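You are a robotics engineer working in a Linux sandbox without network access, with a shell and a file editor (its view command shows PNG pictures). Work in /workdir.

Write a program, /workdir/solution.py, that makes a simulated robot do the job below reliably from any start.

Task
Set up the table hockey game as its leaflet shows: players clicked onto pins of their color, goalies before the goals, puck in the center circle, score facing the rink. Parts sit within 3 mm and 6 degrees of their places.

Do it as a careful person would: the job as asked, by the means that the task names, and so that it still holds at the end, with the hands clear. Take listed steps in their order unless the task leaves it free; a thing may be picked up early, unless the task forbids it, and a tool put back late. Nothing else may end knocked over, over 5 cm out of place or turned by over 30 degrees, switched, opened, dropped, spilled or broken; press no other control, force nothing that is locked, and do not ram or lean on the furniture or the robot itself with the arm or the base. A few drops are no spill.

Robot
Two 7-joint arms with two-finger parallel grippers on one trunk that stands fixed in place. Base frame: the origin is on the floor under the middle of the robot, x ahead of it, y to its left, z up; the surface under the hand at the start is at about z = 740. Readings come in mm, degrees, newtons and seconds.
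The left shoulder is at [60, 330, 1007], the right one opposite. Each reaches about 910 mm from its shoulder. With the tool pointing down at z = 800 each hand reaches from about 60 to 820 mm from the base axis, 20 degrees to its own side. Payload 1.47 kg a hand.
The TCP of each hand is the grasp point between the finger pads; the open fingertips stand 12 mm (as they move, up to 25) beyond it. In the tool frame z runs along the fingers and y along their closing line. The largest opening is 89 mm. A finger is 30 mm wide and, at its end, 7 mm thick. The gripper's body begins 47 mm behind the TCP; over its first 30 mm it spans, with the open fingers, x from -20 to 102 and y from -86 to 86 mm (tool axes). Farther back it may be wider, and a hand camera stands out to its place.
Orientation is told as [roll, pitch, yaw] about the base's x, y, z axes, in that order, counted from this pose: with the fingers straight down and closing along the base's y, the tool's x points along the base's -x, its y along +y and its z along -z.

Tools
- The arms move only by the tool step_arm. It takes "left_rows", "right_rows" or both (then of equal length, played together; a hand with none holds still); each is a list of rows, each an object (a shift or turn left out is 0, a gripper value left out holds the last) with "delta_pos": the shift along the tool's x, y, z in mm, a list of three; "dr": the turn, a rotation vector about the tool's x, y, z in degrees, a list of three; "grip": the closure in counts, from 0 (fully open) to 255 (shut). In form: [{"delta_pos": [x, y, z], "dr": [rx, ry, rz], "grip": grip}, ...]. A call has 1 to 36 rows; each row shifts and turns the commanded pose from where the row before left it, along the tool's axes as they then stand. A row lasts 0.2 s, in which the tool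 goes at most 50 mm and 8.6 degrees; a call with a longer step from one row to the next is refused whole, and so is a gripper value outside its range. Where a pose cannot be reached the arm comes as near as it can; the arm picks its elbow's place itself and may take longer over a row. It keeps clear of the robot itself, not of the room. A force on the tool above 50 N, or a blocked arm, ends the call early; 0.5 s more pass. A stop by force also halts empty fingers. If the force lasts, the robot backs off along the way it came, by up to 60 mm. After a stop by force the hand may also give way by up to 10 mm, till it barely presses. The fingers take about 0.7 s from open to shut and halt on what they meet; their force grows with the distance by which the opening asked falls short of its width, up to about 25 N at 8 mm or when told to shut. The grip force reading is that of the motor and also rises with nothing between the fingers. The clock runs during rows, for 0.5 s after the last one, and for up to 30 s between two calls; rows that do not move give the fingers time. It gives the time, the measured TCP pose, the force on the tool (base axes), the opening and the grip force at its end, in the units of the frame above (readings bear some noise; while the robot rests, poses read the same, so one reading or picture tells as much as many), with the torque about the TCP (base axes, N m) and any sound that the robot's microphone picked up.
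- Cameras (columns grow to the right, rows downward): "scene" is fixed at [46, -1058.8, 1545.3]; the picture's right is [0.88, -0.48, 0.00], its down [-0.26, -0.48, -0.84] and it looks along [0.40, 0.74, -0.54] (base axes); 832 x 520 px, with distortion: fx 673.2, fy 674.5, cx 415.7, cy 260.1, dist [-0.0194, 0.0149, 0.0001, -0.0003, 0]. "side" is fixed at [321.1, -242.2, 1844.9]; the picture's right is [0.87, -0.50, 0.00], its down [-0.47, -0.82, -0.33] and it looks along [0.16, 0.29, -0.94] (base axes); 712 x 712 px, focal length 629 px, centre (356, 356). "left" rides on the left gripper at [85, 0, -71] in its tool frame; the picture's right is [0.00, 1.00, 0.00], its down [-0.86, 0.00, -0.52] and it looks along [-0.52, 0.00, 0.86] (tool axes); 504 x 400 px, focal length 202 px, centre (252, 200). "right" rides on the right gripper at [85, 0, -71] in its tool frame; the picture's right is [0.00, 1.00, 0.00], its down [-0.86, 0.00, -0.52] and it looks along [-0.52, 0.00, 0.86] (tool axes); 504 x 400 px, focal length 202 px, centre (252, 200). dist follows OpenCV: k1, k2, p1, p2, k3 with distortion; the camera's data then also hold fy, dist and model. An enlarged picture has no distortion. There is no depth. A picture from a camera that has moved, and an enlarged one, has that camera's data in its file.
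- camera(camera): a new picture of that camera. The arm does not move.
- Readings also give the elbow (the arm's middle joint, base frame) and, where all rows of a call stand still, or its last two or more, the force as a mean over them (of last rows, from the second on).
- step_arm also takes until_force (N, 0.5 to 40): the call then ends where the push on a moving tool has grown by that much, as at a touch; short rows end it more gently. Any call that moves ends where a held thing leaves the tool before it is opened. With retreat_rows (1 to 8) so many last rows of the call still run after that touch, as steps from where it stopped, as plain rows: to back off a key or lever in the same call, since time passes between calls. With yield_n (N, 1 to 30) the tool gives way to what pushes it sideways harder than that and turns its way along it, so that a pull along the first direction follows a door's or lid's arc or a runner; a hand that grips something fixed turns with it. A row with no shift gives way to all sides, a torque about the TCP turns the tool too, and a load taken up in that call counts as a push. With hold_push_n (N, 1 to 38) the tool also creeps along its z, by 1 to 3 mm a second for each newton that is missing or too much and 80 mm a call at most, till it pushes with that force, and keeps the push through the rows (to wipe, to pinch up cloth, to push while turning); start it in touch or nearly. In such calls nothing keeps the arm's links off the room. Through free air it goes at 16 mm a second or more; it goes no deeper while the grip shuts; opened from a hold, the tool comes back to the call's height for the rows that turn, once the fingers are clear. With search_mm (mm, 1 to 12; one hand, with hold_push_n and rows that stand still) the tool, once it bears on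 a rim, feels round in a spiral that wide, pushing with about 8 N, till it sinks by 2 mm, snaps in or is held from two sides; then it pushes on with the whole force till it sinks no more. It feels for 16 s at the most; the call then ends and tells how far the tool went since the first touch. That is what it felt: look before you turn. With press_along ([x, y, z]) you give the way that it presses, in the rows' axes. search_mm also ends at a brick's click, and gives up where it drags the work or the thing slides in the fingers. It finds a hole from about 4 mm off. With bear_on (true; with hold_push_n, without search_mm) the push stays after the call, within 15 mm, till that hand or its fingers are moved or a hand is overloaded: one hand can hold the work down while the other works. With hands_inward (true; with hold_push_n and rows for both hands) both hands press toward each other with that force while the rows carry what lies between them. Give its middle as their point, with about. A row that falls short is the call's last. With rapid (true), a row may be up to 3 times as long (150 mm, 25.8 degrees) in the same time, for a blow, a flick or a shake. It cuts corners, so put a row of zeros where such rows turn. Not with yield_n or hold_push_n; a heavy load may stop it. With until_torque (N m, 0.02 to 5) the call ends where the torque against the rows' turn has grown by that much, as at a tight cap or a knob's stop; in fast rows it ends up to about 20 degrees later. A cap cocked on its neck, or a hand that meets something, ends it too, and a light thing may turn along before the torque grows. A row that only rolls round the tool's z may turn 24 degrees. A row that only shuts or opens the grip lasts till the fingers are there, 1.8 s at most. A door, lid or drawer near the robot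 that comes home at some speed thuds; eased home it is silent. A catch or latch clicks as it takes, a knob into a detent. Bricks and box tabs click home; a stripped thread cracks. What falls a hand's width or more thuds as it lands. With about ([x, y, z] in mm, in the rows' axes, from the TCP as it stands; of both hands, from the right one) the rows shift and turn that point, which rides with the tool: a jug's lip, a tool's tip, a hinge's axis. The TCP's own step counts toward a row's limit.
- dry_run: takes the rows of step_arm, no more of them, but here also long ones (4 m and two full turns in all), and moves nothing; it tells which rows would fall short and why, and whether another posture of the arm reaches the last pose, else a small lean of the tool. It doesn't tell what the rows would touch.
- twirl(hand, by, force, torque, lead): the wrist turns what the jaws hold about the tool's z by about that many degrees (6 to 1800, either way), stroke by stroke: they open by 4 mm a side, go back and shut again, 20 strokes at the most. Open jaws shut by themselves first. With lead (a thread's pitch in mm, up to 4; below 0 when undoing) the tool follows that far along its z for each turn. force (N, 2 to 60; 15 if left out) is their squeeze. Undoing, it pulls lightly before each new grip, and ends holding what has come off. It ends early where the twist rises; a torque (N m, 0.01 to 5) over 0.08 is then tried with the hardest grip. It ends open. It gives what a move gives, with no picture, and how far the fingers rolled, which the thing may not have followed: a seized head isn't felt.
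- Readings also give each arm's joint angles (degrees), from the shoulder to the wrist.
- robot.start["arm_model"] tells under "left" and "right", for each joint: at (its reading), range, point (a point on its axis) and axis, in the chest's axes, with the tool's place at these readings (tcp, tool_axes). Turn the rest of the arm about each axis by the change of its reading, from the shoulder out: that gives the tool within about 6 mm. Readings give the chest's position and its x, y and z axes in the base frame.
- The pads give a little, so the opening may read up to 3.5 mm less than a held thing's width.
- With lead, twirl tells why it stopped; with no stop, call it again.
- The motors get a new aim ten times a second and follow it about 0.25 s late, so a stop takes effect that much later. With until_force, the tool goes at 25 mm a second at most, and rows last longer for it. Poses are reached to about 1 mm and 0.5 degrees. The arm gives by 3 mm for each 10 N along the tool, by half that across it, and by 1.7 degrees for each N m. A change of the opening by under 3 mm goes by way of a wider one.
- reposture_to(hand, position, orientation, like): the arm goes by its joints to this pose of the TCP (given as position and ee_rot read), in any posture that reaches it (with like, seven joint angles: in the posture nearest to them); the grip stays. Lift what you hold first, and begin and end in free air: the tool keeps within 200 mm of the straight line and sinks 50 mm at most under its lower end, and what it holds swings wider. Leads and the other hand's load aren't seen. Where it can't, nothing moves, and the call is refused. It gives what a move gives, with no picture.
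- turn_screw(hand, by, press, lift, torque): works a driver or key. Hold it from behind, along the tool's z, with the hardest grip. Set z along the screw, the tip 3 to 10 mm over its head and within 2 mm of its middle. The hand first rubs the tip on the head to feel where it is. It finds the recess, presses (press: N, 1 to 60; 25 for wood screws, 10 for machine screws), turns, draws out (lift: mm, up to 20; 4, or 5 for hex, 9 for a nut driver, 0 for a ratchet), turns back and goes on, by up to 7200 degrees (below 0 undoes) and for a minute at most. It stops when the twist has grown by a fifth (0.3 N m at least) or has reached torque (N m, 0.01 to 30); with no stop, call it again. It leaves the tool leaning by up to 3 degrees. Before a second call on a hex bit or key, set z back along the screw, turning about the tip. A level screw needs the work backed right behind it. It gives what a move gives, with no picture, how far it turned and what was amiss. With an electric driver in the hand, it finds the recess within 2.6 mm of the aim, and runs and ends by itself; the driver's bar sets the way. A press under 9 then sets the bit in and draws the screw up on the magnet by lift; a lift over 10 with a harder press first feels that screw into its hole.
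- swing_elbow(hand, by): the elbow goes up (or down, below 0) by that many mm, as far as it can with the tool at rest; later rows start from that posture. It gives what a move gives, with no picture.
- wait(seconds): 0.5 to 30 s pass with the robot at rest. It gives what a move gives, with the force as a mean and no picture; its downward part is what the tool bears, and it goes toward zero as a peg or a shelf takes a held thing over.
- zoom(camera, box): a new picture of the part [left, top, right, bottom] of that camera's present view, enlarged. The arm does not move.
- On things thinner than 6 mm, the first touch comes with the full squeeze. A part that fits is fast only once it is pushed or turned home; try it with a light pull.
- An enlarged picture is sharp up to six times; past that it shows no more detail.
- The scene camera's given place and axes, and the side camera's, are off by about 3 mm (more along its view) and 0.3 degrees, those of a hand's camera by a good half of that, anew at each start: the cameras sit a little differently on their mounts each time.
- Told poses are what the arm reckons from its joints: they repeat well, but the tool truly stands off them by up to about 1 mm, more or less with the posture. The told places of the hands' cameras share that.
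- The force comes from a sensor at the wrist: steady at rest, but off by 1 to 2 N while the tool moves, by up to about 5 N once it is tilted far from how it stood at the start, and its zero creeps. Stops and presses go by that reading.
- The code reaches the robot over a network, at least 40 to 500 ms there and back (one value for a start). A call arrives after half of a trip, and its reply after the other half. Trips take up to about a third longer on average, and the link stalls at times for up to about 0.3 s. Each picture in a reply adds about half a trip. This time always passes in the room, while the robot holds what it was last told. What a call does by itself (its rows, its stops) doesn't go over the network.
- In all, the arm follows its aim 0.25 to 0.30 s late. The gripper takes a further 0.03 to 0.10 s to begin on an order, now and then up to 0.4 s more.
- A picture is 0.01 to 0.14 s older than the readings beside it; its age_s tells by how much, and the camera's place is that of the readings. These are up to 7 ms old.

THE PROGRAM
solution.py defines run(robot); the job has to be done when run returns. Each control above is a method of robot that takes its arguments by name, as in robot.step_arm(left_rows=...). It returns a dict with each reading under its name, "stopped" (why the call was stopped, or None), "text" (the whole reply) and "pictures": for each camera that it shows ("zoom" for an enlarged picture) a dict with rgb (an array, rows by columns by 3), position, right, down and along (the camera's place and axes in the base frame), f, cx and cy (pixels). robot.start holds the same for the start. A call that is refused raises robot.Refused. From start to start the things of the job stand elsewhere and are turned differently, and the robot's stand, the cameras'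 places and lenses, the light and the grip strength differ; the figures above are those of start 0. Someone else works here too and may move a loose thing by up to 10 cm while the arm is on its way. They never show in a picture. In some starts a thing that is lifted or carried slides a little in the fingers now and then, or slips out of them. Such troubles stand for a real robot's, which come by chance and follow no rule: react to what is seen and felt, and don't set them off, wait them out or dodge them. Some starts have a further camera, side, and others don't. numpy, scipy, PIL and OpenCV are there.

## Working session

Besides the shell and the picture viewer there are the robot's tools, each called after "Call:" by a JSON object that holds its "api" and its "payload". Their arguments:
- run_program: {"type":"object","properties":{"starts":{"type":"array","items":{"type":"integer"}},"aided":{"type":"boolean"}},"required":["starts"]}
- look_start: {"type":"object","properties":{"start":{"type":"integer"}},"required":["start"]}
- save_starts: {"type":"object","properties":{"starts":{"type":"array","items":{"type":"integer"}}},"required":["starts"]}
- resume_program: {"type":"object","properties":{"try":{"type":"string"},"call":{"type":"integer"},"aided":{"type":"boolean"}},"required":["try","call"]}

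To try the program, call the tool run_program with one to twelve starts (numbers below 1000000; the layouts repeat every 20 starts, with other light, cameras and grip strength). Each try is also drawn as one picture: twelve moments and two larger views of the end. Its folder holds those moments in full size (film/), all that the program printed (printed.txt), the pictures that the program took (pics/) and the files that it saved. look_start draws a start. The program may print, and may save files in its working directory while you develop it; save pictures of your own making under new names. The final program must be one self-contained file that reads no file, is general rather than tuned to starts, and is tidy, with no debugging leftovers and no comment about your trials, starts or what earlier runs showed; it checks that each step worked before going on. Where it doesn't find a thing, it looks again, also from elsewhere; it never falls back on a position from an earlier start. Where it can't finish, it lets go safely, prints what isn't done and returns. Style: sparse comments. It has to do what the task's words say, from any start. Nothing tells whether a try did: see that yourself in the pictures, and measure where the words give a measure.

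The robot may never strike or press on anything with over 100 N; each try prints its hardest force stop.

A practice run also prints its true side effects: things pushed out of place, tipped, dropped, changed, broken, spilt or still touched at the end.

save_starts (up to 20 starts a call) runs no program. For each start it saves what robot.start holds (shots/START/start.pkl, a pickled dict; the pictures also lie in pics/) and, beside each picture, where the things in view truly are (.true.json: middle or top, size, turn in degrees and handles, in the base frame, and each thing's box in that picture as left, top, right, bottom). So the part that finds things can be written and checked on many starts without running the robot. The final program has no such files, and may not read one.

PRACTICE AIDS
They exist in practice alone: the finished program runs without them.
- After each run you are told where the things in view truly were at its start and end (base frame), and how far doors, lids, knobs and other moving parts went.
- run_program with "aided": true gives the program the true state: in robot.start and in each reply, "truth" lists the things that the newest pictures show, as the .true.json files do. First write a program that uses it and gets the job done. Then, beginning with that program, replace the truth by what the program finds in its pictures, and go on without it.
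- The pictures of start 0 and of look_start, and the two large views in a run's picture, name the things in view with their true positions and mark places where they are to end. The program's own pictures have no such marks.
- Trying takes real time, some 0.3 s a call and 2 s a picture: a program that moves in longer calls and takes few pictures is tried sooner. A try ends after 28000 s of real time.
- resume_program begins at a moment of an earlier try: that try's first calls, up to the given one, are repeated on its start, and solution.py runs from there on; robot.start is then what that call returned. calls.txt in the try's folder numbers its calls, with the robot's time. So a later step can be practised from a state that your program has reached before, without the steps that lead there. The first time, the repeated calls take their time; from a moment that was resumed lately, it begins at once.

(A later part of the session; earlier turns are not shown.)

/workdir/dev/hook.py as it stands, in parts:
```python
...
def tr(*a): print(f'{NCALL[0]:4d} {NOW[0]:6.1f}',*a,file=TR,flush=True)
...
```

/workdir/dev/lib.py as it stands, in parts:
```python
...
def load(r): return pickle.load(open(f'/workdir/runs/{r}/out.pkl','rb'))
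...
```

Call:
{"api": "run_program", "payload": {"starts": [25,27,48,31,32,54,56,37,38,39], "aided": true}}

```text
start 25: the program ran to its end; ended at 774 s after 391 calls; force stops 0; side effects: none; picture: runs/022_start25/film.png
truly, at the start (base frame, mm): toy goal middle [310.0, 310.0, 759.0], turned 163.0 degrees; end screen middle [625.0, 366.0, 778.0], turned -74.0 degrees; scoreboard post middle [555.0, -333.0, 795.0], turned -90.0 degrees; toy goal middle [493.0, -345.0, 759.0], turned -14.0 degrees; end screen middle [577.0, 353.0, 778.0], turned -74.0 degrees; scoreboard post middle [555.0, -277.0, 795.0], turned -90.0 degrees; toy scoreboard middle [395.0, -413.0, 763.0], turned -4.0 degrees; toy puck middle [480.0, 279.0, 745.0], turned 146.0 degrees; purple toy goalie middle [584.0, 183.0, 772.0], turned -66.0 degrees; purple toy skater middle [379.0, 420.0, 772.0], turned -93.0 degrees; purple toy skater middle [241.0, 349.0, 772.0], turned 119.0 degrees; purple toy skater middle [240.0, 429.0, 772.0], turned 129.0 degrees; purple toy skater middle [240.0, 55.0, 772.0], turned -23.0 degrees; purple toy skater middle [225.0, 200.0, 772.0], turned -42.0 degrees; orange toy goalie middle [610.0, -408.0, 772.0], turned -131.0 degrees; orange toy skater middle [435.0, -236.0, 772.0], turned -158.0 degrees
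truly, at the end (base frame, mm): toy goal middle [420.0, 197.0, 775.0], turned -90.0 degrees; end screen middle [420.0, 231.0, 799.0], turned 0.0 degrees; scoreboard post middle [536.0, 70.0, 810.0], turned 91.0 degrees; toy goal middle [419.0, -137.0, 775.0], turned 90.0 degrees; end screen middle [419.0, -172.0, 799.0], turned 180.0 degrees; scoreboard post middle [536.0, -10.0, 810.0], turned 90.0 degrees; toy scoreboard middle [536.0, 30.0, 867.0], turned -90.0 degrees; toy puck middle [419.0, 28.0, 761.0], turned 146.0 degrees; purple toy goalie middle [416.0, 154.0, 788.0], turned -89.0 degrees; purple toy skater middle [358.0, 120.0, 788.0], turned -91.0 degrees; purple toy skater middle [490.0, -7.0, 788.0], turned -89.0 degrees; purple toy skater middle [342.0, -6.0, 788.0], turned -90.0 degrees; purple toy skater middle [474.0, 119.0, 788.0], turned -90.0 degrees; purple toy skater middle [416.0, 71.0, 788.0], turned -90.0 degrees; orange toy goalie middle [415.0, -99.0, 788.0], turned -89.0 degrees; orange toy skater middle [416.0, -16.0, 788.0], turned -89.0 degrees
The game is set up.

start 27: the program ran to its end; ended at 1140 s after 595 calls; force stops 1, the hardest at 50 N; side effects: none; picture: runs/022_start27/film.png
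truly, at the start (base frame, mm): toy goal middle [763.0, 241.0, 759.0], turned -16.0 degrees; end screen middle [677.0, 206.0, 778.0], turned -75.0 degrees; scoreboard post middle [771.0, -479.0, 795.0], turned -121.0 degrees; toy goal middle [494.0, -394.0, 759.0], turned 127.0 degrees; end screen middle [629.0, 193.0, 778.0], turned -75.0 degrees; scoreboard post middle [799.0, -431.0, 795.0], turned -121.0 degrees; toy scoreboard middle [591.0, -420.0, 763.0], turned -77.0 degrees; toy puck middle [425.0, 268.0, 745.0], turned -24.0 degrees; purple toy goalie middle [478.0, 261.0, 772.0], turned -43.0 degrees; purple toy skater middle [530.0, 196.0, 772.0], turned 162.0 degrees; purple toy skater middle [536.0, 136.0, 772.0], turned 156.0 degrees; purple toy skater middle [473.0, 141.0, 772.0], turned 111.0 degrees; purple toy skater middle [406.0, 53.0, 772.0], turned 150.0 degrees; purple toy skater middle [454.0, 206.0, 772.0], turned 106.0 degrees; orange toy goalie middle [653.0, -504.0, 772.0], turned 107.0 degrees; orange toy skater middle [733.0, -197.0, 772.0], turned -73.0 degrees
truly, at the end (base frame, mm): toy goal middle [570.0, 23.0, 775.0], turned -87.0 degrees; end screen middle [568.0, 58.0, 799.0], turned -177.0 degrees; scoreboard post middle [692.0, -98.0, 811.0], turned -152.0 degrees; toy goal middle [585.0, -308.0, 780.0], turned 97.0 degrees; end screen middle [689.0, -399.0, 743.0], turned 103.0 degrees; scoreboard post middle [696.0, -178.0, 812.0], turned -177.0 degrees; toy scoreboard middle [694.0, -138.0, 868.0], turned -88.0 degrees; toy puck middle [577.0, -144.0, 762.0], turned 8.0 degrees; purple toy goalie middle [569.0, -20.0, 789.0], turned -87.0 degrees; purple toy skater middle [512.0, -56.0, 789.0], turned -87.0 degrees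; purple toy skater middle [572.0, -103.0, 789.0], turned -87.0 degrees; purple toy skater middle [628.0, -51.0, 789.0], turned -87.0 degrees; purple toy skater middle [502.0, -183.0, 790.0], turned -86.0 degrees; purple toy skater middle [650.0, -176.0, 790.0], turned -87.0 degrees; orange toy goalie middle [580.0, -272.0, 791.0], turned -84.0 degrees; orange toy skater middle [636.0, -235.0, 790.0], turned -87.0 degrees
Looking again: the goal slipped out.
Not done: goal, goal, purple goalie, purple skater, purple skater, purple skater, purple skater, purple skater, orange goalie, orange skater, orange skater, orange skater, orange skater, orange skater, puck, end screen, end screen, scoreboard

start 48: the program ran to its end; ended at 906 s after 458 calls; force stops 0; side effects: none; picture: runs/022_start48/film.png
truly, at the start (base frame, mm): toy goal middle [598.0, 157.0, 759.0], turned -122.0 degrees; end screen middle [729.0, 183.0, 778.0], turned -97.0 degrees; scoreboard post middle [719.0, -490.0, 795.0], turned -89.0 degrees; toy goal middle [825.0, -470.0, 759.0], turned -19.0 degrees; end screen middle [679.0, 189.0, 778.0], turned -97.0 degrees; scoreboard post middle [718.0, -434.0, 795.0], turned -89.0 degrees; toy scoreboard middle [653.0, -514.0, 763.0], turned 102.0 degrees; toy puck middle [514.0, 234.0, 745.0], turned -97.0 degrees; purple toy goalie middle [582.0, 266.0, 772.0], turned -154.0 degrees; purple toy skater middle [371.0, 255.0, 772.0], turned 160.0 degrees; purple toy skater middle [399.0, 91.0, 772.0], turned 153.0 degrees; purple toy skater middle [471.0, 81.0, 772.0], turned -14.0 degrees; purple toy skater middle [436.0, 173.0, 772.0], turned 25.0 degrees; purple toy skater middle [429.0, 225.0, 772.0], turned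 78.0 degrees; orange toy goalie middle [418.0, -589.0, 772.0], turned 136.0 degrees; orange toy skater middle [440.0, -438.0, 772.0], turned -145.0 degrees
truly, at the end (base frame, mm): toy goal middle [570.0, -3.0, 775.0], turned -90.0 degrees; end screen middle [569.0, 31.0, 799.0], turned 180.0 degrees; scoreboard post middle [686.0, -131.0, 810.0], turned 90.0 degrees; toy goal middle [569.0, -338.0, 775.0], turned 90.0 degrees; end screen middle [569.0, -372.0, 799.0], turned 0.0 degrees; scoreboard post middle [686.0, -211.0, 810.0], turned 179.0 degrees; toy scoreboard middle [686.0, -170.0, 867.0], turned -90.0 degrees; toy puck middle [569.0, -171.0, 761.0], turned 173.0 degrees; purple toy goalie middle [566.0, -47.0, 788.0], turned -87.0 degrees; purple toy skater middle [624.0, -81.0, 788.0], turned -90.0 degrees; purple toy skater middle [508.0, -81.0, 788.0], turned -90.0 degrees; purple toy skater middle [640.0, -207.0, 788.0], turned -89.0 degrees; purple toy skater middle [492.0, -206.0, 788.0], turned -91.0 degrees; purple toy skater middle [566.0, -130.0, 788.0], turned -88.0 degrees; orange toy goalie middle [566.0, -299.0, 788.0], turned -88.0 degrees; orange toy skater middle [624.0, -265.0, 788.0], turned -88.0 degrees
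Looking again: the goal is not where it was.
Looking again: the post slipped out.
The game is set up.

start 31: the program ran to its end; ended at 957 s after 467 calls; force stops 0; side effects: none; picture: runs/022_start31/film.png
truly, at the start (base frame, mm): toy goal middle [548.0, 320.0, 759.0], turned -169.0 degrees; end screen middle [715.0, 274.0, 778.0], turned -118.0 degrees; scoreboard post middle [705.0, -464.0, 795.0], turned -81.0 degrees; toy goal middle [579.0, -369.0, 759.0], turned -82.0 degrees; end screen middle [671.0, 298.0, 778.0], turned -118.0 degrees; scoreboard post middle [697.0, -408.0, 795.0], turned -81.0 degrees; toy scoreboard middle [640.0, -405.0, 763.0], turned -90.0 degrees; toy puck middle [466.0, 330.0, 745.0], turned -78.0 degrees; purple toy goalie middle [399.0, 91.0, 772.0], turned 92.0 degrees; purple toy skater middle [483.0, 261.0, 772.0], turned 155.0 degrees; purple toy skater middle [369.0, 230.0, 772.0], turned -171.0 degrees; purple toy skater middle [459.0, 176.0, 772.0], turned -169.0 degrees; purple toy skater middle [406.0, -33.0, 772.0], turned -175.0 degrees; purple toy skater middle [388.0, 349.0, 772.0], turned -69.0 degrees; orange toy goalie middle [511.0, -406.0, 772.0], turned -175.0 degrees; orange toy skater middle [400.0, -131.0, 772.0], turned -71.0 degrees
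truly, at the end (base frame, mm): toy goal middle [569.0, 97.0, 775.0], turned -90.0 degrees; end screen middle [569.0, 131.0, 799.0], turned 0.0 degrees; scoreboard post middle [685.0, -110.0, 810.0], turned 93.0 degrees; toy goal middle [569.0, -238.0, 775.0], turned 90.0 degrees; end screen middle [568.0, -272.0, 799.0], turned 180.0 degrees; scoreboard post middle [685.0, -30.0, 810.0], turned 90.0 degrees; toy scoreboard middle [686.0, -70.0, 867.0], turned -90.0 degrees; toy puck middle [569.0, -72.0, 761.0], turned -47.0 degrees; purple toy goalie middle [565.0, 53.0, 788.0], turned -90.0 degrees; purple toy skater middle [565.0, -30.0, 788.0], turned -89.0 degrees; purple toy skater middle [491.0, -107.0, 788.0], turned -89.0 degrees; purple toy skater middle [623.0, 19.0, 788.0], turned -89.0 degrees; purple toy skater middle [639.0, -106.0, 788.0], turned -91.0 degrees; purple toy skater middle [507.0, 19.0, 788.0], turned -88.0 degrees; orange toy goalie middle [565.0, -199.0, 788.0], turned -89.0 degrees; orange toy skater middle [507.0, -165.0, 788.0], turned -89.0 degrees
Looking again: the end screen had to be left.
The game is set up.

start 32: the program ran to its end; ended at 961 s after 482 calls; force stops 0; side effects: none; picture: runs/022_start32/film.png
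truly, at the start (base frame, mm): toy goal middle [391.0, 329.0, 759.0], turned 148.0 degrees; end screen middle [664.0, 331.0, 778.0], turned -107.0 degrees; scoreboard post middle [664.0, -406.0, 795.0], turned -82.0 degrees; toy goal middle [547.0, -393.0, 759.0], turned 179.0 degrees; end screen middle [616.0, 345.0, 778.0], turned -107.0 degrees; scoreboard post middle [656.0, -351.0, 795.0], turned -82.0 degrees; toy scoreboard middle [761.0, -338.0, 763.0], turned -64.0 degrees; toy puck middle [453.0, 355.0, 745.0], turned -172.0 degrees; purple toy goalie middle [333.0, -17.0, 772.0], turned -120.0 degrees; purple toy skater middle [360.0, 62.0, 772.0], turned -15.0 degrees; purple toy skater middle [496.0, 247.0, 772.0], turned 99.0 degrees; purple toy skater middle [510.0, 410.0, 772.0], turned 137.0 degrees; purple toy skater middle [338.0, 113.0, 772.0], turned 19.0 degrees; purple toy skater middle [337.0, 231.0, 772.0], turned 153.0 degrees; orange toy goalie middle [483.0, -459.0, 772.0], turned -73.0 degrees; orange toy skater middle [349.0, -89.0, 772.0], turned 121.0 degrees
truly, at the end (base frame, mm): toy goal middle [519.0, -188.0, 775.0], turned 90.0 degrees; end screen middle [520.0, 181.0, 799.0], turned 0.0 degrees; scoreboard post middle [636.0, 20.0, 810.0], turned 88.0 degrees; toy goal middle [520.0, 147.0, 775.0], turned -90.0 degrees; end screen middle [520.0, -222.0, 799.0], turned 0.0 degrees; scoreboard post middle [636.0, -60.0, 810.0], turned 91.0 degrees; toy scoreboard middle [636.0, -21.0, 867.0], turned -90.0 degrees; toy puck middle [520.0, -21.0, 761.0], turned -142.0 degrees; purple toy goalie middle [516.0, 103.0, 788.0], turned -87.0 degrees; purple toy skater middle [516.0, 21.0, 788.0], turned -90.0 degrees; purple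 toy skater middle [574.0, 69.0, 788.0], turned -89.0 degrees; purple toy skater middle [590.0, -57.0, 788.0], turned -89.0 degrees; purple toy skater middle [458.0, 70.0, 788.0], turned -89.0 degrees; purple toy skater middle [442.0, -56.0, 788.0], turned -89.0 degrees; orange toy goalie middle [516.0, -149.0, 788.0], turned -88.0 degrees; orange toy skater middle [574.0, -115.0, 788.0], turned -89.0 degrees
Looking again: the goal is not where it was.
The game is set up.

start 54: the program ran to its end; ended at 961 s after 499 calls; force stops 0; side effects: none; picture: runs/022_start54/film.png
truly, at the start (base frame, mm): toy goal middle [490.0, 194.0, 759.0], turned -125.0 degrees; end screen middle [644.0, 255.0, 778.0], turned -86.0 degrees; scoreboard post middle [683.0, -405.0, 795.0], turned -90.0 degrees; toy goal middle [458.0, -339.0, 759.0], turned 114.0 degrees; end screen middle [594.0, 252.0, 778.0], turned -86.0 degrees; scoreboard post middle [683.0, -349.0, 795.0], turned -90.0 degrees; toy scoreboard middle [632.0, -385.0, 763.0], turned -88.0 degrees; toy puck middle [301.0, 111.0, 745.0], turned -38.0 degrees; purple toy goalie middle [502.0, 280.0, 772.0], turned -5.0 degrees; purple toy skater middle [326.0, -19.0, 772.0], turned 167.0 degrees; purple toy skater middle [739.0, 296.0, 772.0], turned -31.0 degrees; purple toy skater middle [365.0, 178.0, 772.0], turned 59.0 degrees; purple toy skater middle [412.0, 258.0, 772.0], turned 126.0 degrees; purple toy skater middle [341.0, 328.0, 772.0], turned -106.0 degrees; orange toy goalie middle [351.0, -197.0, 772.0], turned 63.0 degrees; orange toy skater middle [456.0, -508.0, 772.0], turned 101.0 degrees
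truly, at the end (base frame, mm): toy goal middle [519.0, 97.0, 775.0], turned -90.0 degrees; end screen middle [519.0, 131.0, 799.0], turned 180.0 degrees; scoreboard post middle [636.0, -31.0, 810.0], turned 90.0 degrees; toy goal middle [519.0, -238.0, 775.0], turned 90.0 degrees; end screen middle [522.0, -272.0, 806.0], turned 180.0 degrees; scoreboard post middle [635.0, -110.0, 810.0], turned 91.0 degrees; toy scoreboard middle [635.0, -70.0, 867.0], turned -90.0 degrees; toy puck middle [518.0, -70.0, 761.0], turned -125.0 degrees; purple toy goalie middle [516.0, 53.0, 788.0], turned -88.0 degrees; purple toy skater middle [574.0, 19.0, 788.0], turned -89.0 degrees; purple toy skater middle [458.0, 19.0, 788.0], turned -89.0 degrees; purple toy skater middle [515.0, -30.0, 788.0], turned -89.0 degrees; purple toy skater middle [589.0, -107.0, 788.0], turned -90.0 degrees; purple toy skater middle [441.0, -107.0, 788.0], turned -90.0 degrees; orange toy goalie middle [515.0, -199.0, 788.0], turned -87.0 degrees; orange toy skater middle [573.0, -165.0, 788.0], turned -87.0 degrees
The game is set up.

start 56: the program ran to its end; ended at 873 s after 397 calls; force stops 0; side effects: none; picture: runs/022_start56/film.png
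truly, at the start (base frame, mm): toy goal middle [434.0, 270.0, 759.0], turned 166.0 degrees; end screen middle [565.0, 197.0, 778.0], turned -100.0 degrees; scoreboard post middle [673.0, -413.0, 795.0], turned -63.0 degrees; toy goal middle [477.0, -403.0, 759.0], turned -41.0 degrees; end screen middle [516.0, 205.0, 778.0], turned -100.0 degrees; scoreboard post middle [648.0, -363.0, 795.0], turned -63.0 degrees; toy scoreboard middle [558.0, -443.0, 763.0], turned -103.0 degrees; toy puck middle [253.0, 122.0, 745.0], turned 105.0 degrees; purple toy goalie middle [294.0, 56.0, 772.0], turned -25.0 degrees; purple toy skater middle [296.0, -32.0, 772.0], turned -130.0 degrees; purple toy skater middle [286.0, 233.0, 772.0], turned -28.0 degrees; purple toy skater middle [421.0, 174.0, 772.0], turned 164.0 degrees; purple toy skater middle [344.0, 132.0, 772.0], turned -125.0 degrees; purple toy skater middle [573.0, 314.0, 772.0], turned -31.0 degrees; orange toy goalie middle [619.0, -548.0, 772.0], turned -75.0 degrees; orange toy skater middle [267.0, -159.0, 772.0], turned 174.0 degrees
truly, at the end (base frame, mm): toy goal middle [471.0, 47.0, 775.0], turned -90.0 degrees; end screen middle [470.0, 82.0, 806.0], turned 180.0 degrees; scoreboard post middle [587.0, -80.0, 810.0], turned 90.0 degrees; toy goal middle [470.0, -287.0, 775.0], turned 90.0 degrees; end screen middle [470.0, -321.0, 799.0], turned 180.0 degrees; scoreboard post middle [587.0, -160.0, 810.0], turned 90.0 degrees; toy scoreboard middle [587.0, -120.0, 867.0], turned -90.0 degrees; toy puck middle [470.0, -120.0, 761.0], turned 15.0 degrees; purple toy goalie middle [467.0, 4.0, 788.0], turned -89.0 degrees; purple toy skater middle [541.0, -156.0, 788.0], turned -90.0 degrees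; purple toy skater middle [393.0, -156.0, 788.0], turned -89.0 degrees; purple toy skater middle [467.0, -79.0, 788.0], turned -89.0 degrees; purple toy skater middle [525.0, -30.0, 788.0], turned -89.0 degrees; purple toy skater middle [409.0, -30.0, 788.0], turned -89.0 degrees; orange toy goalie middle [466.0, -248.0, 788.0], turned -93.0 degrees; orange toy skater middle [467.0, -165.0, 788.0], turned -88.0 degrees
The game is set up.

start 37: the program ran to its end; ended at 1117 s after 463 calls; force stops 0; side effects: none; picture: runs/022_start37/film.png
truly, at the start (base frame, mm): toy goal middle [328.0, 375.0, 759.0], turned -75.0 degrees; end screen middle [631.0, 300.0, 778.0], turned -90.0 degrees; scoreboard post middle [593.0, -369.0, 795.0], turned -91.0 degrees; toy goal middle [720.0, -300.0, 759.0], turned 14.0 degrees; end screen middle [581.0, 300.0, 778.0], turned -90.0 degrees; scoreboard post middle [595.0, -313.0, 795.0], turned -91.0 degrees; toy scoreboard middle [500.0, -409.0, 763.0], turned 80.0 degrees; toy puck middle [719.0, 297.0, 745.0], turned 48.0 degrees; purple toy goalie middle [286.0, 161.0, 772.0], turned -158.0 degrees; purple toy skater middle [328.0, 247.0, 772.0], turned -127.0 degrees; purple toy skater middle [517.0, 309.0, 772.0], turned 42.0 degrees; purple toy skater middle [428.0, 372.0, 772.0], turned 128.0 degrees; purple toy skater middle [435.0, 295.0, 772.0], turned 164.0 degrees; purple toy skater middle [390.0, 242.0, 772.0], turned -33.0 degrees; orange toy goalie middle [743.0, -372.0, 772.0], turned -98.0 degrees; orange toy skater middle [308.0, -218.0, 772.0], turned -53.0 degrees
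truly, at the end (base frame, mm): toy goal middle [468.0, 146.0, 775.0], turned -90.0 degrees; end screen middle [469.0, 180.0, 799.0], turned 0.0 degrees; scoreboard post middle [585.0, 18.0, 810.0], turned 90.0 degrees; toy goal middle [468.0, -188.0, 775.0], turned 90.0 degrees; end screen middle [466.0, -223.0, 806.0], turned -180.0 degrees; scoreboard post middle [585.0, -62.0, 810.0], turned 90.0 degrees; toy scoreboard middle [585.0, -21.0, 867.0], turned -90.0 degrees; toy puck middle [469.0, -22.0, 761.0], turned 77.0 degrees; purple toy goalie middle [465.0, 102.0, 788.0], turned -88.0 degrees; purple toy skater middle [523.0, 68.0, 788.0], turned -89.0 degrees; purple toy skater middle [465.0, 19.0, 788.0], turned -89.0 degrees; purple toy skater middle [391.0, -58.0, 788.0], turned -89.0 degrees; purple toy skater middle [407.0, 68.0, 788.0], turned -89.0 degrees; purple toy skater middle [539.0, -58.0, 788.0], turned -90.0 degrees; orange toy goalie middle [465.0, -150.0, 788.0], turned -88.0 degrees; orange toy skater middle [391.0, 10.0, 788.0], turned -86.0 degrees
The game is set up.

start 38: the program ran to its end; ended at 599 s after 315 calls; force stops 0; side effects: none; picture: runs/022_start38/film.png
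truly, at the start (base frame, mm): toy goal middle [286.0, 0.0, 759.0], turned 48.0 degrees; end screen middle [667.0, 259.0, 778.0], turned -101.0 degrees; scoreboard post middle [573.0, -423.0, 795.0], turned -86.0 degrees; toy goal middle [637.0, -181.0, 759.0], turned -173.0 degrees; end screen middle [618.0, 268.0, 778.0], turned -101.0 degrees; scoreboard post middle [569.0, -367.0, 795.0], turned -86.0 degrees; toy scoreboard middle [315.0, -462.0, 763.0], turned -174.0 degrees; toy puck middle [439.0, 177.0, 745.0], turned -113.0 degrees; purple toy goalie middle [338.0, 301.0, 772.0], turned 24.0 degrees; purple toy skater middle [337.0, 236.0, 772.0], turned -171.0 degrees; purple toy skater middle [534.0, 389.0, 772.0], turned -105.0 degrees; purple toy skater middle [275.0, 319.0, 772.0], turned -137.0 degrees; purple toy skater middle [283.0, 382.0, 772.0], turned 130.0 degrees; purple toy skater middle [436.0, 333.0, 772.0], turned 108.0 degrees; orange toy goalie middle [668.0, -451.0, 772.0], turned -174.0 degrees; orange toy skater middle [648.0, -351.0, 772.0], turned 100.0 degrees
truly, at the end (base frame, mm): toy goal middle [469.0, 98.0, 775.0], turned -90.0 degrees; end screen middle [667.0, 259.0, 778.0], turned -101.0 degrees; scoreboard post middle [573.0, -423.0, 795.0], turned -86.0 degrees; toy goal middle [470.0, -237.0, 775.0], turned 90.0 degrees; end screen middle [618.0, 268.0, 778.0], turned -101.0 degrees; scoreboard post middle [569.0, -367.0, 795.0], turned -86.0 degrees; toy scoreboard middle [315.0, -462.0, 763.0], turned -174.0 degrees; toy puck middle [439.0, 177.0, 745.0], turned -113.0 degrees; purple toy goalie middle [338.0, 301.0, 772.0], turned 24.0 degrees; purple toy skater middle [407.0, 20.0, 788.0], turned -89.0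 degrees; purple toy skater middle [523.0, 20.0, 788.0], turned -89.0 degrees; purple toy skater middle [540.0, -106.0, 788.0], turned -89.0 degrees; purple toy skater middle [466.0, -29.0, 788.0], turned -89.0 degrees; purple toy skater middle [392.0, -106.0, 788.0], turned -89.0 degrees; orange toy goalie middle [668.0, -451.0, 772.0], turned -174.0 degrees; orange toy skater middle [648.0, -351.0, 772.0], turned 100.0 degrees
Not done: purple goalie, orange goalie, orange skater, orange skater, orange skater, orange skater, orange skater, puck, end screen, end screen, post, post, scoreboard

start 39: the program ran to its end; ended at 956 s after 435 calls; force stops 0; side effects: none; picture: runs/022_start39/film.png
truly, at the start (base frame, mm): toy goal middle [730.0, 155.0, 759.0], turned -16.0 degrees; end screen middle [603.0, 157.0, 778.0], turned -69.0 degrees; scoreboard post middle [654.0, -521.0, 795.0], turned -103.0 degrees; toy goal middle [483.0, -578.0, 759.0], turned -48.0 degrees; end screen middle [556.0, 140.0, 778.0], turned -69.0 degrees; scoreboard post middle [667.0, -467.0, 795.0], turned -103.0 degrees; toy scoreboard middle [576.0, -521.0, 763.0], turned -78.0 degrees; toy puck middle [486.0, 81.0, 745.0], turned 107.0 degrees; purple toy goalie middle [301.0, -116.0, 772.0], turned 175.0 degrees; purple toy skater middle [282.0, 164.0, 772.0], turned 156.0 degrees; purple toy skater middle [360.0, 232.0, 772.0], turned -148.0 degrees; purple toy skater middle [302.0, 35.0, 772.0], turned 93.0 degrees; purple toy skater middle [390.0, 142.0, 772.0], turned 6.0 degrees; purple toy skater middle [419.0, 84.0, 772.0], turned -135.0 degrees; orange toy goalie middle [516.0, -439.0, 772.0], turned -93.0 degrees; orange toy skater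 middle [422.0, -491.0, 772.0], turned -103.0 degrees
truly, at the end (base frame, mm): toy goal middle [465.0, -4.0, 775.0], turned -90.0 degrees; end screen middle [464.0, 31.0, 799.0], turned -180.0 degrees; scoreboard post middle [582.0, -130.0, 810.0], turned 90.0 degrees; toy goal middle [467.0, -338.0, 775.0], turned 91.0 degrees; end screen middle [468.0, -372.0, 799.0], turned 0.0 degrees; scoreboard post middle [583.0, -210.0, 810.0], turned -1.0 degrees; toy scoreboard middle [582.0, -170.0, 867.0], turned -89.0 degrees; toy puck middle [466.0, -173.0, 761.0], turned 137.0 degrees; purple toy goalie middle [461.0, -47.0, 788.0], turned -89.0 degrees; purple toy skater middle [462.0, -130.0, 788.0], turned -89.0 degrees; purple toy skater middle [403.0, -82.0, 788.0], turned -89.0 degrees; purple toy skater middle [537.0, -207.0, 788.0], turned -87.0 degrees; purple toy skater middle [388.0, -208.0, 788.0], turned -93.0 degrees; purple toy skater middle [519.0, -81.0, 788.0], turned -89.0 degrees; orange toy goalie middle [464.0, -299.0, 788.0], turned -87.0 degrees; orange toy skater middle [521.0, -265.0, 788.0], turned -85.0 degrees
The game is set up.
```

```bash
cd /workdir; cat > dev/tr.sh <<'E'
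#!/bin/bash
# tr.sh run from to
awk -v a=$2 -v b=$3 '$1>=a && $1<=b' /workdir/runs/$1/trace.txt | sed -E "s/stopped in row [0-9]+ \((left|right) hand\): //; s/the (left|right) tool went since the//; s/; the commanded pose is now the measured one//; s/ +/ /g; s/step_arm //; s/'//g" | cut -c1-${4:-210}
E
chmod +x dev/tr.sh; for s in 54 56 37 31; do python3 dev/sum.py 022_start$s | grep -E '==|end sc' | cut -c1-600; done
```

```text
== 022_start54
318 end sc l c0.2 t0 see[-0.6 -0.2 -0.1] 0.95 w5.4 d18 H[-1.5 -0. 0. 0.4 0.5 0.1] 0.80 R(-1.6,1.7) ok V(0.6,1.5,0.2) 0.95 R(-1.2,1.)
333 end sc l c3.0 t30 see[-0.1 0.3 0.1] 0.98 w5.4 d22 H[-0.6 0. 0.1 0. 0.2 -0.1] 0.68 R(1.4,0.3) NOSEAT [0.4 -1.4 -0.9] 5.4 w5.4 d5 H[-0.4 0.5 0.1 0. -0.6 -0.4] 0.75 R(0.6,-0.1) NOSEAT [0.4 -0.9 -1. ] 5.4 w5.4 d7 H[-0.2 0.2 0. 0. -0.4 -0.3] 0.71 R(0.5,-0.) NOSEAT [0.4 -1.1 -1.1] 5.4 w5.4 d6 H[-0.2 0.7 0.1 -0. -0.5 -0.4] 0.75 R(0.4,0.) NOSEAT [0.4 -1.4 -1.3] 5.4 w5.4 d6 H[-0.7 -0.1 0.1 0. 0.9 -0. ] 0.84 ok V(-1.2,0.1,-0.2) 0.95
374 end sc l c4.3 t30 see[-0. 1. -0.] 0.93 w5.4 d11 H[0.6 -0.2 0. 0.7 1.4 0. ] 0.71 R(-0.7,-0.5) NOSEAT [1.5 -0.9 -1.2] 5.4 w5.4 d31 H[0.2 -0.1 -0.2 0.3 0.8 -0.1] 0.61 R(0.2,-0.) NOSEAT [0.6 -0.9 -1.2] 5.4 w5.4 d30 H[-0.3 -0.1 -0. 0.4 2.7 -0. ] 0.62 R(-0.2,-0.1) NOSEAT [1.8 -0.9 -1.5] 5.4 w5.4 d28 H[1.4 0.2 -0.1 0.2 2.3 0.3] 0.55 R(-0.7,0.4) NOSEAT [0.3 -0.9 -1.7] 5.4 w5.4 d30 H[-0.2 0.1 -0.1 0.3 3.4 0.1] 0.45 ok V(-0.7,0.2,0.3) 0.95
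415 end sc l c6.6 t20 see[-0.3 -0.9 0.1] 0.99 w5.4 d0 H[0.5 0. 0.1 0. -0.2 -0. ] 0.93 R(1.4,0.1) ok V(1.4,-0.6,0.) 0.94 R(-0.4,-0.1)
== 022_start56
301 end sc l c0.0 t0 see[-0.1 -0. 0.1] 0.97 w5.8 d19 H[-0.5 0.7 0.1 -0.1 0.7 -0.1] 0.77 R(-0.,0.4) SEARCH[-4.1, 1.9, -5.3] PRESS ok V(-1.1,0.5,-0.6) 0.93 R(1.8,0.3)
317 end sc r c1.2 t10 !repose see[-0.3 0.8 0.2] 0.98 w5.8 d37 H[-0.7 0.1 0. -0.5 1.5 0.2] 0.84 R(1.3,0.4) SEARCH[-3.2, -1.6, -15.0] ok V(-0.4,-0.3,-0.1) 0.87 R(0.6,-1.3)
== 022_start37
347 end sc l c0.0 t0 see[-0.1 -0.8 0.1] 0.96 w5.6 d8 H[-1.2 -0.5 -0.1 0.1 0.5 -0.3] 0.64 R(1.5,0.8) ok V(-0.5,0.4,-0.) 0.88 R(0.2,0.3)
360 end sc l c0.7 t0 see[0. -0.5 0.2] 0.97 w5.6 d4 H[-0.3 -0.3 -0. 0.2 0.3 -0.1] 0.76 R(-2.9,-0.5) NOSEAT [0.6 -1.4 -0.7] 5.6 w5.6 d25 H[-0.8 -0.1 0.1 0.3 0.2 -0.1] 0.81 R(-1.2,-0.4) NOSEAT [0.9 -1.2 -0.9] 5.6 w5.6 d25 H[-0.8 0.1 -0.1 0.1 0.3 -0.2] 0.81 R(-0.5,-0.4) NOSEAT [0.8 -0.7 -0.9] 5.6 w5.6 d25 H[-0.9 -0.1 0.1 -0.2 0.1 -0.1] 0.78 R(-0.3,-0.4) ok V(0.1,0.3,0.2) 0.85 R(-0.1,0.7)
== 022_start31
326 end sc l c0.0 t0 see[0.1 0.7 0. ] 0.93 w5.5 d3 H[0.7 0.1 0.3 -0.1 0.4 0.1] 0.80 R(0.3,0.8) ok V(-0.7,0.5,0.1) 0.91 R(0.4,0.6)
340 end sc l c7.3 t30 see[-0.5 -0.1 -0. ] 0.99 w5.5 d22 w6.0 d7 w6.0 d20 SETBACK the end screen had to be left (array([652.5, 268.7,  FOUND 27 lacking [] 0s
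365 end sc l c8.6 t30 see[-0.6 -0.4 0.1] 0.91 w5.5 d10 H[1.1 0.1 -0.3 0.2 -1.1 -0.1] 0.80 R(-2.7,-0.6) NOSEAT [0.4 -0.4 -0.8] 5.5 w5.5 d6 H[1. -0.3 -0.2 0.1 -1.4 -0. ] 0.73 R(-1.1,-0.4) NOSEAT [0.1 -0.6 -0.9] 5.5 w5.5 d6 H[1. -0.2 -0.1 -0.1 -1.9 0.1] 0.72 R(-0.8,-0.3) ok V(0.8,-0.9,-0.) 0.97 R(1.3,0.1)
```

```bash
cd /workdir && dev/tr.sh 022_start54 333 373 | grep -v fit; echo; dev/tr.sh 022_start54 415 432; echo; dev/tr.sh 022_start56 305 317; echo; dev/tr.sh 022_start37 366 398 | grep -v fit; echo; dev/tr.sh 022_start31 340 358 300; cat > dev/tt.py <<'E'
import pickle,sys
L=pickle.load(open(f'/workdir/runs/{sys.argv[1]}/out.pkl','rb')); last={}
for c,v,t in L['truth']:
    for i,x in enumerate(t):
        if sys.argv[2] in x['name']:
            s=(*[int(a) for a in x['centre']],x['yaw'],x['tilt'])
            if int(sys.argv[3])<=c<=int(sys.argv[4]) and s not in last.get('seen',[]): print(c,x['name'][-6:],*s,end=' | ')
            last.setdefault('now',[]).append(s)
    last['seen']=last.get('seen',[])[-6:]+last.pop('now',[])
print()
E
python3 dev/tt.py 022_start54 screen 338 432; python3 dev/tt.py 022_start56 screen 305 317;
```

```text
 333 656.2 MOVE end screen left cost 3.0 from [593.9 251.9 745. ] yaw 93.4 lean 0.0 to [ 517.3 -271.2 766.1] yaw 179.8 lean 0.0 depth 14 grip [ 6.8 0. 65.8] spin 0 tilt 30 w 6.0 (22, 16) 0s
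 335 660.9 rec confirm end screen v 98 [-0.1 0.3 0.1] 0.98
 338 666.4 width 5.4 J [ -34 31 35 114 20 41 -104] drift 22
 343 677.5 seat False [ 0.4 -1.4 -0.9] 5.4
 344 678.2 width 5.4 J [ 56 57 5 60 -38 53 80] drift 5
 350 686.1 seat False [ 0.4 -0.9 -1. ] 5.4
 351 686.9 width 5.4 J [ 55 57 7 61 -41 52 81] drift 7
 357 694.5 seat False [ 0.4 -1.1 -1.1] 5.4
 358 695.3 width 5.4 J [ 56 57 7 60 -40 53 80] drift 6
 364 703.0 seat False [ 0.4 -1.4 -1.3] 5.4
 365 703.8 width 5.4 J [ 56 57 6 61 -40 52 80] drift 6
 371 714.9 {until_force: 12} [593.2, 258.2, 810.7] [0.0, 0.0, 2.2] 5.4 FORCE got
 371 714.9 seat True [-0.1 -0.1 -0.3] 5.4

 415 780.4 fit verify end screen v 111 [-0.7 0.2 -0.1 -0.1 -0.1 0.3] 0.95
 415 780.4 MOVE end screen left cost 6.6 from [591.9 253.5 744.8] yaw 93.6 lean 0.2 to [ 518.1 -271.3 766.1] yaw 0.0 lean 0.0 depth 14 grip [-34.7 0. 66.9] spin -180 tilt 20 w 6.0 (22, 16) 0s
 417 787.3 rec confirm end screen v 112 [-0.3 -0.9 0.1] 0.99
 420 792.8 width 5.4 J [ 18 31 0 102 -22 57 126] drift 0
 423 799.5 fit measure_load end screen v 113 [ 0.5 0. 0.1 0. -0.2 -0. ] 0.93
 423 799.5 fit measure_rink rink v 113 [ 1.4 0.1 0.1 0. 0. -0. ] 0.14
 425 803.3 {until_force: 12} [484.2, -272.2, 843.2] [0.3, 0.2, 1.0] 5.4 FORCE got
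 426 805.5 seat True [-0.4 -2.2 0.8] 5.4
 430 809.9 fit verify end screen v 114 [ 1.4 -0.6 0. 0. -0. 0. ] 0.94
 430 809.9 fit measure_rink rink v 114 [-0.4 -0.1 0.2 0. 0. -0. ] 0.32
 430 809.9 MOVE post right cost 0.2 from [ 683.6 -407. 744.5] yaw 89.9 lean 0.0 to [634.6 -30.3 760.1] yaw -90.0 lean 0.0 depth 20 grip [ 0. 0. 91.9] spin 0 tilt 0 w 9.9 (26, 20) 0s
 432 818.8 reposture_to {hand: left} [210.4, 590.2, 1080.1] [0.2, 0.7, -0.4] 16.7 

 306 661.5 width 5.8 J [-16 26 32 115 -19 45 -72] drift 19
 309 667.5 fit measure_load end screen v 92 [-0.5 0.7 0.1 -0.1 0.7 -0.1] 0.77
 309 667.5 fit measure_rink rink v 92 [-0. 0.4 0.6 -0. -0. -0.1] 0.21
 311 671.8 {until_force: 12} [469.5, 79.7, 846.5] [0.6, -0.2, 0.7] 5.8 FORCE got
 312 673.3 {until_force: 12} [469.1, 79.8, 846.3] [0.7, -0.8, -0.4] 5.8 FORCE got
 313 690.8 {hold_push_n: 15, search_mm: 4} [464.7, 81.5, 840.3] [7.7, -4.0, 6.6] 6.4 first touch: [-4.1, 1.9, -5.3]
 314 692.5 {until_force: 18} [465.2, 80.2, 839.4] [0.1, -0.1, 2.0] 6.1 FORCE got
 314 692.5 seat True [-3.2 0.4 5. ] 6.1
 317 695.5 fit verify end screen v 93 [-1.1 0.5 0. -0.2 -0.1 -0.6] 0.93
 317 695.5 fit measure_rink rink v 93 [ 1.8 0.3 0.2 -0. -0. -0.3] 0.25
 317 695.5 MOVE end screen right cost 1.2 from [515.8 204.6 745.3] yaw 80.1 lean 0.0 to [ 470. -321.5 766.1] yaw 0.0 lean 0.0 depth 14 grip [-2.4 0. 67.5] spin -180 tilt 10 w 6.0 (22, 16) 0s

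 370 891.9 seat False [ 0.6 -1.4 -0.7] 5.6
 371 893.1 width 5.6 J [ 38 56 29 59 -26 70 -116] drift 25
 377 903.7 seat False [ 0.9 -1.2 -0.9] 5.6
 378 905.1 width 5.6 J [ 38 56 29 59 -25 70 -116] drift 25
 384 915.5 seat False [ 0.8 -0.7 -0.9] 5.6
 385 916.7 width 5.6 J [ 38 56 29 60 -25 70 -116] drift 25
 391 926.5 {until_force: 12} [467.7, -223.0, 842.8] [-0.4, 0.1, -0.4] 5.6 FORCE got
 392 928.9 seat True [ 2.9 -1. 3.9] 5.6
 396 934.0 MOVE post right cost 0.2 from [ 591.7 -368.7 744.8] yaw 88.2 lean 0.0 to [582.9 18.6 760.1] yaw -89.8 lean 0.0 depth 20 grip [ 0. 0. 91.9] spin 0 tilt 0 w 9.9 (26, 20) 0s

 340 689.8 fit verify end screen v 97 [-0.7 0.5 -0.1 -0.1 -0.1 0.1] 0.91
 340 689.8 fit measure_rink rink v 97 [ 0.4 0.6 0.2 -0. 0. 0.2] 0.29
 340 689.8 MOVE end screen left cost 7.3 from [671.7 298. 745.2] yaw 62.1 lean 0.0 to [ 571.1 -271. 766. ] yaw 0.2 lean 0.0 depth 14 grip [-36.8 -0. 65.8] spin -180 tilt 30 w 6.0 (22, 16) 0s
 342 693.8 rec confirm end screen v 98 [-0.5 -0.1 -0. ] 0.99
 345 699.2 width 5.5 J [ 39 36 -29 105 -21 38 94] drift 22
 349 707.7 width 6.0 J [ 62 58 -7 54 -24 54 71] drift 7
 352 714.4 width 6.0 J [ 40 33 -29 105 -22 41 93] drift 20
 353 716.1 {until_force: 3} [651.7, 267.0, 829.7] [0.3, -0.6, 0.9] 6.0 FORCE got
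 355 718.9 SETBACK the end screen had to be left (array([652.5, 268.7, 899.4]),)
339 screen 594 252 823 -86.0 0 | 340 screen 517 -271 828 -1.0 0 | 342 screen 519 -271 827 0.0 0 | 343 screen 519 -272 799 0.0 1 | 345 screen 519 -271 813 0.0 0 | 346 screen 519 -273 823 0.0 1 | 347 screen 518 -272 830 0.0 0 | 349 screen 519 -271 828 -1.0 1 | 350 screen 519 -272 799 0.0 0 | 352 screen 518 -271 814 -1.0 1 | 353 screen 519 -273 822 -1.0 1 | 354 screen 518 -273 830 0.0 1 | 356 screen 519 -272 828 -1.0 0 | 357 screen 519 -272 799 0.0 1 | 359 screen 519 -271 814 -1.0 1 | 360 screen 519 -274 823 0.0 1 | 361 screen 518 -272 829 0.0 1 | 363 screen 519 -272 828 -1.0 1 | 364 screen 519 -272 799 0.0 0 | 366 screen 519 -272 814 -1.0 1 | 367 screen 519 -272 823 0.0 1 | 368 screen 593 252 807 -86.0 1 | 370 screen 593 254 805 -86.0 2 | 371 screen 594 252 778 -87.0 1 | 372 screen 593 252 778 -87.0 0 | 379 screen 593 252 778 -87.0 1 | 380 screen 593 253 823 -87.0 1 | 381 screen 519 -271 831 -180.0 1 | 382 screen 518 -271 830 -180.0 1 | 383 screen 519 -271 828 180.0 1 | 384 screen 519 -272 799 -180.0 1 | 386 screen 518 -271 814 -180.0 0 | 387 screen 519 -273 823 -180.0 0 | 388 screen 517 -272 830 -180.0 2 | 389 screen 517 -272 830 180.0 2 | 390 screen 517 -272 828 -180.0 1 | 391 screen 519 -272 799 -180.0 1 | 393 screen 518 -271 814 -180.0 1 | 394 screen 519 -273 823 -180.0 1 | 395 screen 518 -272 831 180.0 1 | 397 screen 519 -271 828 180.0 2 | 398 screen 519 -272 799 180.0 1 | 400 screen 518 -271 816 180.0 0 | 401 screen 519 -273 823 -180.0 1 | 402 screen 516 -273 830 180.0 3 | 403 screen 516 -272 830 180.0 3 | 404 screen 518 -272 829 -180.0 1 | 405 screen 519 -272 799 -180.0 1 | 407 screen 518 -271 813 -180.0 1 | 408 screen 519 -273 824 -180.0 1 | 409 screen 592 251 809 -86.0 3 | 411 screen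 593 253 806 -86.0 1 | 412 screen 592 253 778 -86.0 1 | 413 screen 592 253 778 -86.0 0 | 421 screen 592 253 823 -86.0 0 | 422 screen 519 -271 828 180.0 0 | 424 screen 519 -272 827 180.0 0 | 425 screen 520 -272 811 -180.0 2 | 426 screen 522 -273 806 180.0 8 | 427 screen 522 -272 806 180.0 8 | 
307 screen 565 197 823 -100.0 0 | 308 screen 470 79 828 -180.0 0 | 309 screen 470 80 828 -180.0 0 | 310 screen 470 80 827 180.0 0 | 311 screen 472 81 811 -180.0 2 | 312 screen 471 81 811 -180.0 2 | 313 screen 470 82 806 179.0 8 | 314 screen 470 81 806 179.0 7 | 315 screen 470 82 806 180.0 7 | 
```

```bash
cd /workdir && sed -n 345,356p runs/022_start31/calls.txt | tr '\n' ';'; python3 dev/tt.py 022_start31 screen 344 356; python3 dev/sum.py 022_start38 | tail -3 | cut -c1-300; python3 dev/sum.py 022_start27 | awk '{print substr($0,1,420)}' | grep -E 'SETB|NO|!s|! |end sc|OPEN' 
```

```text
345 699.2 s step_arm;346 701.1 s step_arm;347 705.9 s step_arm;348 706.8 s step_arm;349 707.7 s step_arm;350 712.6 s step_arm;351 713.5 s step_arm;352 714.4 s step_arm;353 716.1 s step_arm;354 717.2 s step_arm;355 718.9 s step_arm;356 725.6 s step_arm;345 screen 672 298 778 -118.0 1 | 346 screen 671 298 823 -118.0 1 | 347 screen 564 -272 813 -180.0 16 | 348 screen 564 -273 812 -180.0 16 | 349 screen 564 -273 812 -180.0 15 | 350 screen 673 304 789 -118.0 3 | 351 screen 672 304 787 -118.0 2 | 353 screen 672 304 783 -118.0 6 | 354 screen 672 305 783 -118.0 6 | 
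161 pskate l c1.0 t10 see[1.3 1.4 1.1] 0.90 w23.7 d41 H[-0.4 -0.1 -0.1 0.3 0.8 0.7] 0.81 R(-0.,-0.4) ok V(0.5,0.5,-0.1) 0.85 R(0.3,0.2)
176 pskate l c1.4 t10 !repose see[0.2 0.3 -0.2] 0.85 w23.7 d17 H[-0.3 -0.2 0.1 0. 0.2 0.7] 0.73 R(0.7,-0.2) SEARCH[-0.5, 0.8, -7.8] ok V(-0.7,0.6,0.) 0.87 R(-0.9,0.2)
196 pgoali l c1.5 t0 see[0.7 1.4 0.4] 0.66 !repose FOUND 27 lacking [] 0s !repose FOUND 27 lacking [] 0s END cpu 56s
313 end sc l c0.0 t0 see[-0.2 -0.7 0.2] 0.95 w5.7 d1 H[-0.3 -0.1 -0. 0.3 0.7 -0.2] 0.80 R(-1.3,0.3) ok V(0.5,0.5,0.1) 0.90 R(-0.3,0.3)
326 end sc r c9.0 t30 see[-1.6 1.2 -0. ] 1.00 w5.7 d21 H[-0.2 -1.4 -0. 0. -0.8 -0.4] 0.78 R(-0.6,1.3) ! stops so far: 1, the hardest at 50 N / stopped in row 5 (right hand): the force on the to OPENING 5.7 16.7 [511.0, -283.7, 818.5] ok ! right hand out of reach, approached as far as the arm can: row 1 (row 1: the arm can't ta ! stops so far: 1, the hardest at 50 N ! stops so far: 1, the hardest at 50 N V(0.,-0.9,-0.
343 post r c1.0 t10 ! stops so far: 1, the hardest at 50 N see[0.8 -0.3 0. ] 0.66 ! stops so far: 1, the hardest at 50 N ! stops so far: 1, the hardest at 50 N ! stops so far: 1, the hardest at 50 N w10.0 d23 ! stops so far: 1, the hardest at 50 N ! stops so far: 1, the hardest at 50 N H[-0.9 0.7 0.1 0. -0.5 0. ] 0.77 R(-0.,0.4) ! stops so far: 1, the hardest at 50 N ok ! stops so far: 1, the hardest at 50 N ! stops 
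356 post r c2.0 t20 ! stops so far: 1, the hardest at 50 N see[0.8 -0.2 0. ] 0.70 ! stops so far: 1, the hardest at 50 N ! stops so far: 1, the hardest at 50 N ! stops so far: 1, the hardest at 50 N w10.0 d27 ! stops so far: 1, the hardest at 50 N ! stops so far: 1, the hardest at 50 N H[0.7 0.9 0.2 0. -0.1 0. ] 0.78 R(0.5,0.1) ! stops so far: 1, the hardest at 50 N ok ! stops so far: 1, the hardest at 50 N ! stops s
369 scoreb r c0.0 t0 ! stops so far: 1, the hardest at 50 N !repose ! stops so far: 1, the hardest at 50 N see[-0.4 -1. -1. ] 0.45 ! stops so far: 1, the hardest at 50 N ! stops so far: 1, the hardest at 50 N ! stops so far: 1, the hardest at 50 N w21.9 d8 ! stops so far: 1, the hardest at 50 N ! stops so far: 1, the hardest at 50 N H[-0.9 -0.9 0.6 -0.1 0.1 -0. ] 0.76 R(-0.3,-0.6) ! stops so far: 1, the hardest at 50
425 goal r c0.0 t0 ! stops so far: 1, the hardest at 50 N see[0.7 1.7 -0.8] 0.52 ! stops so far: 1, the hardest at 50 N ! stops so far: 1, the hardest at 50 N ! stops so far: 1, the hardest at 50 N w65.1 d8 ! stops so far: 1, the hardest at 50 N ! stops so far: 1, the hardest at 50 N ! stops so far: 1, the hardest at 50 N ! stops so far: 1, the hardest at 50 N H[2.7 -0.1 0.3 0.1 -4.9 0.1] 0.37 R(-0.,2.2) ! stops so f
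```

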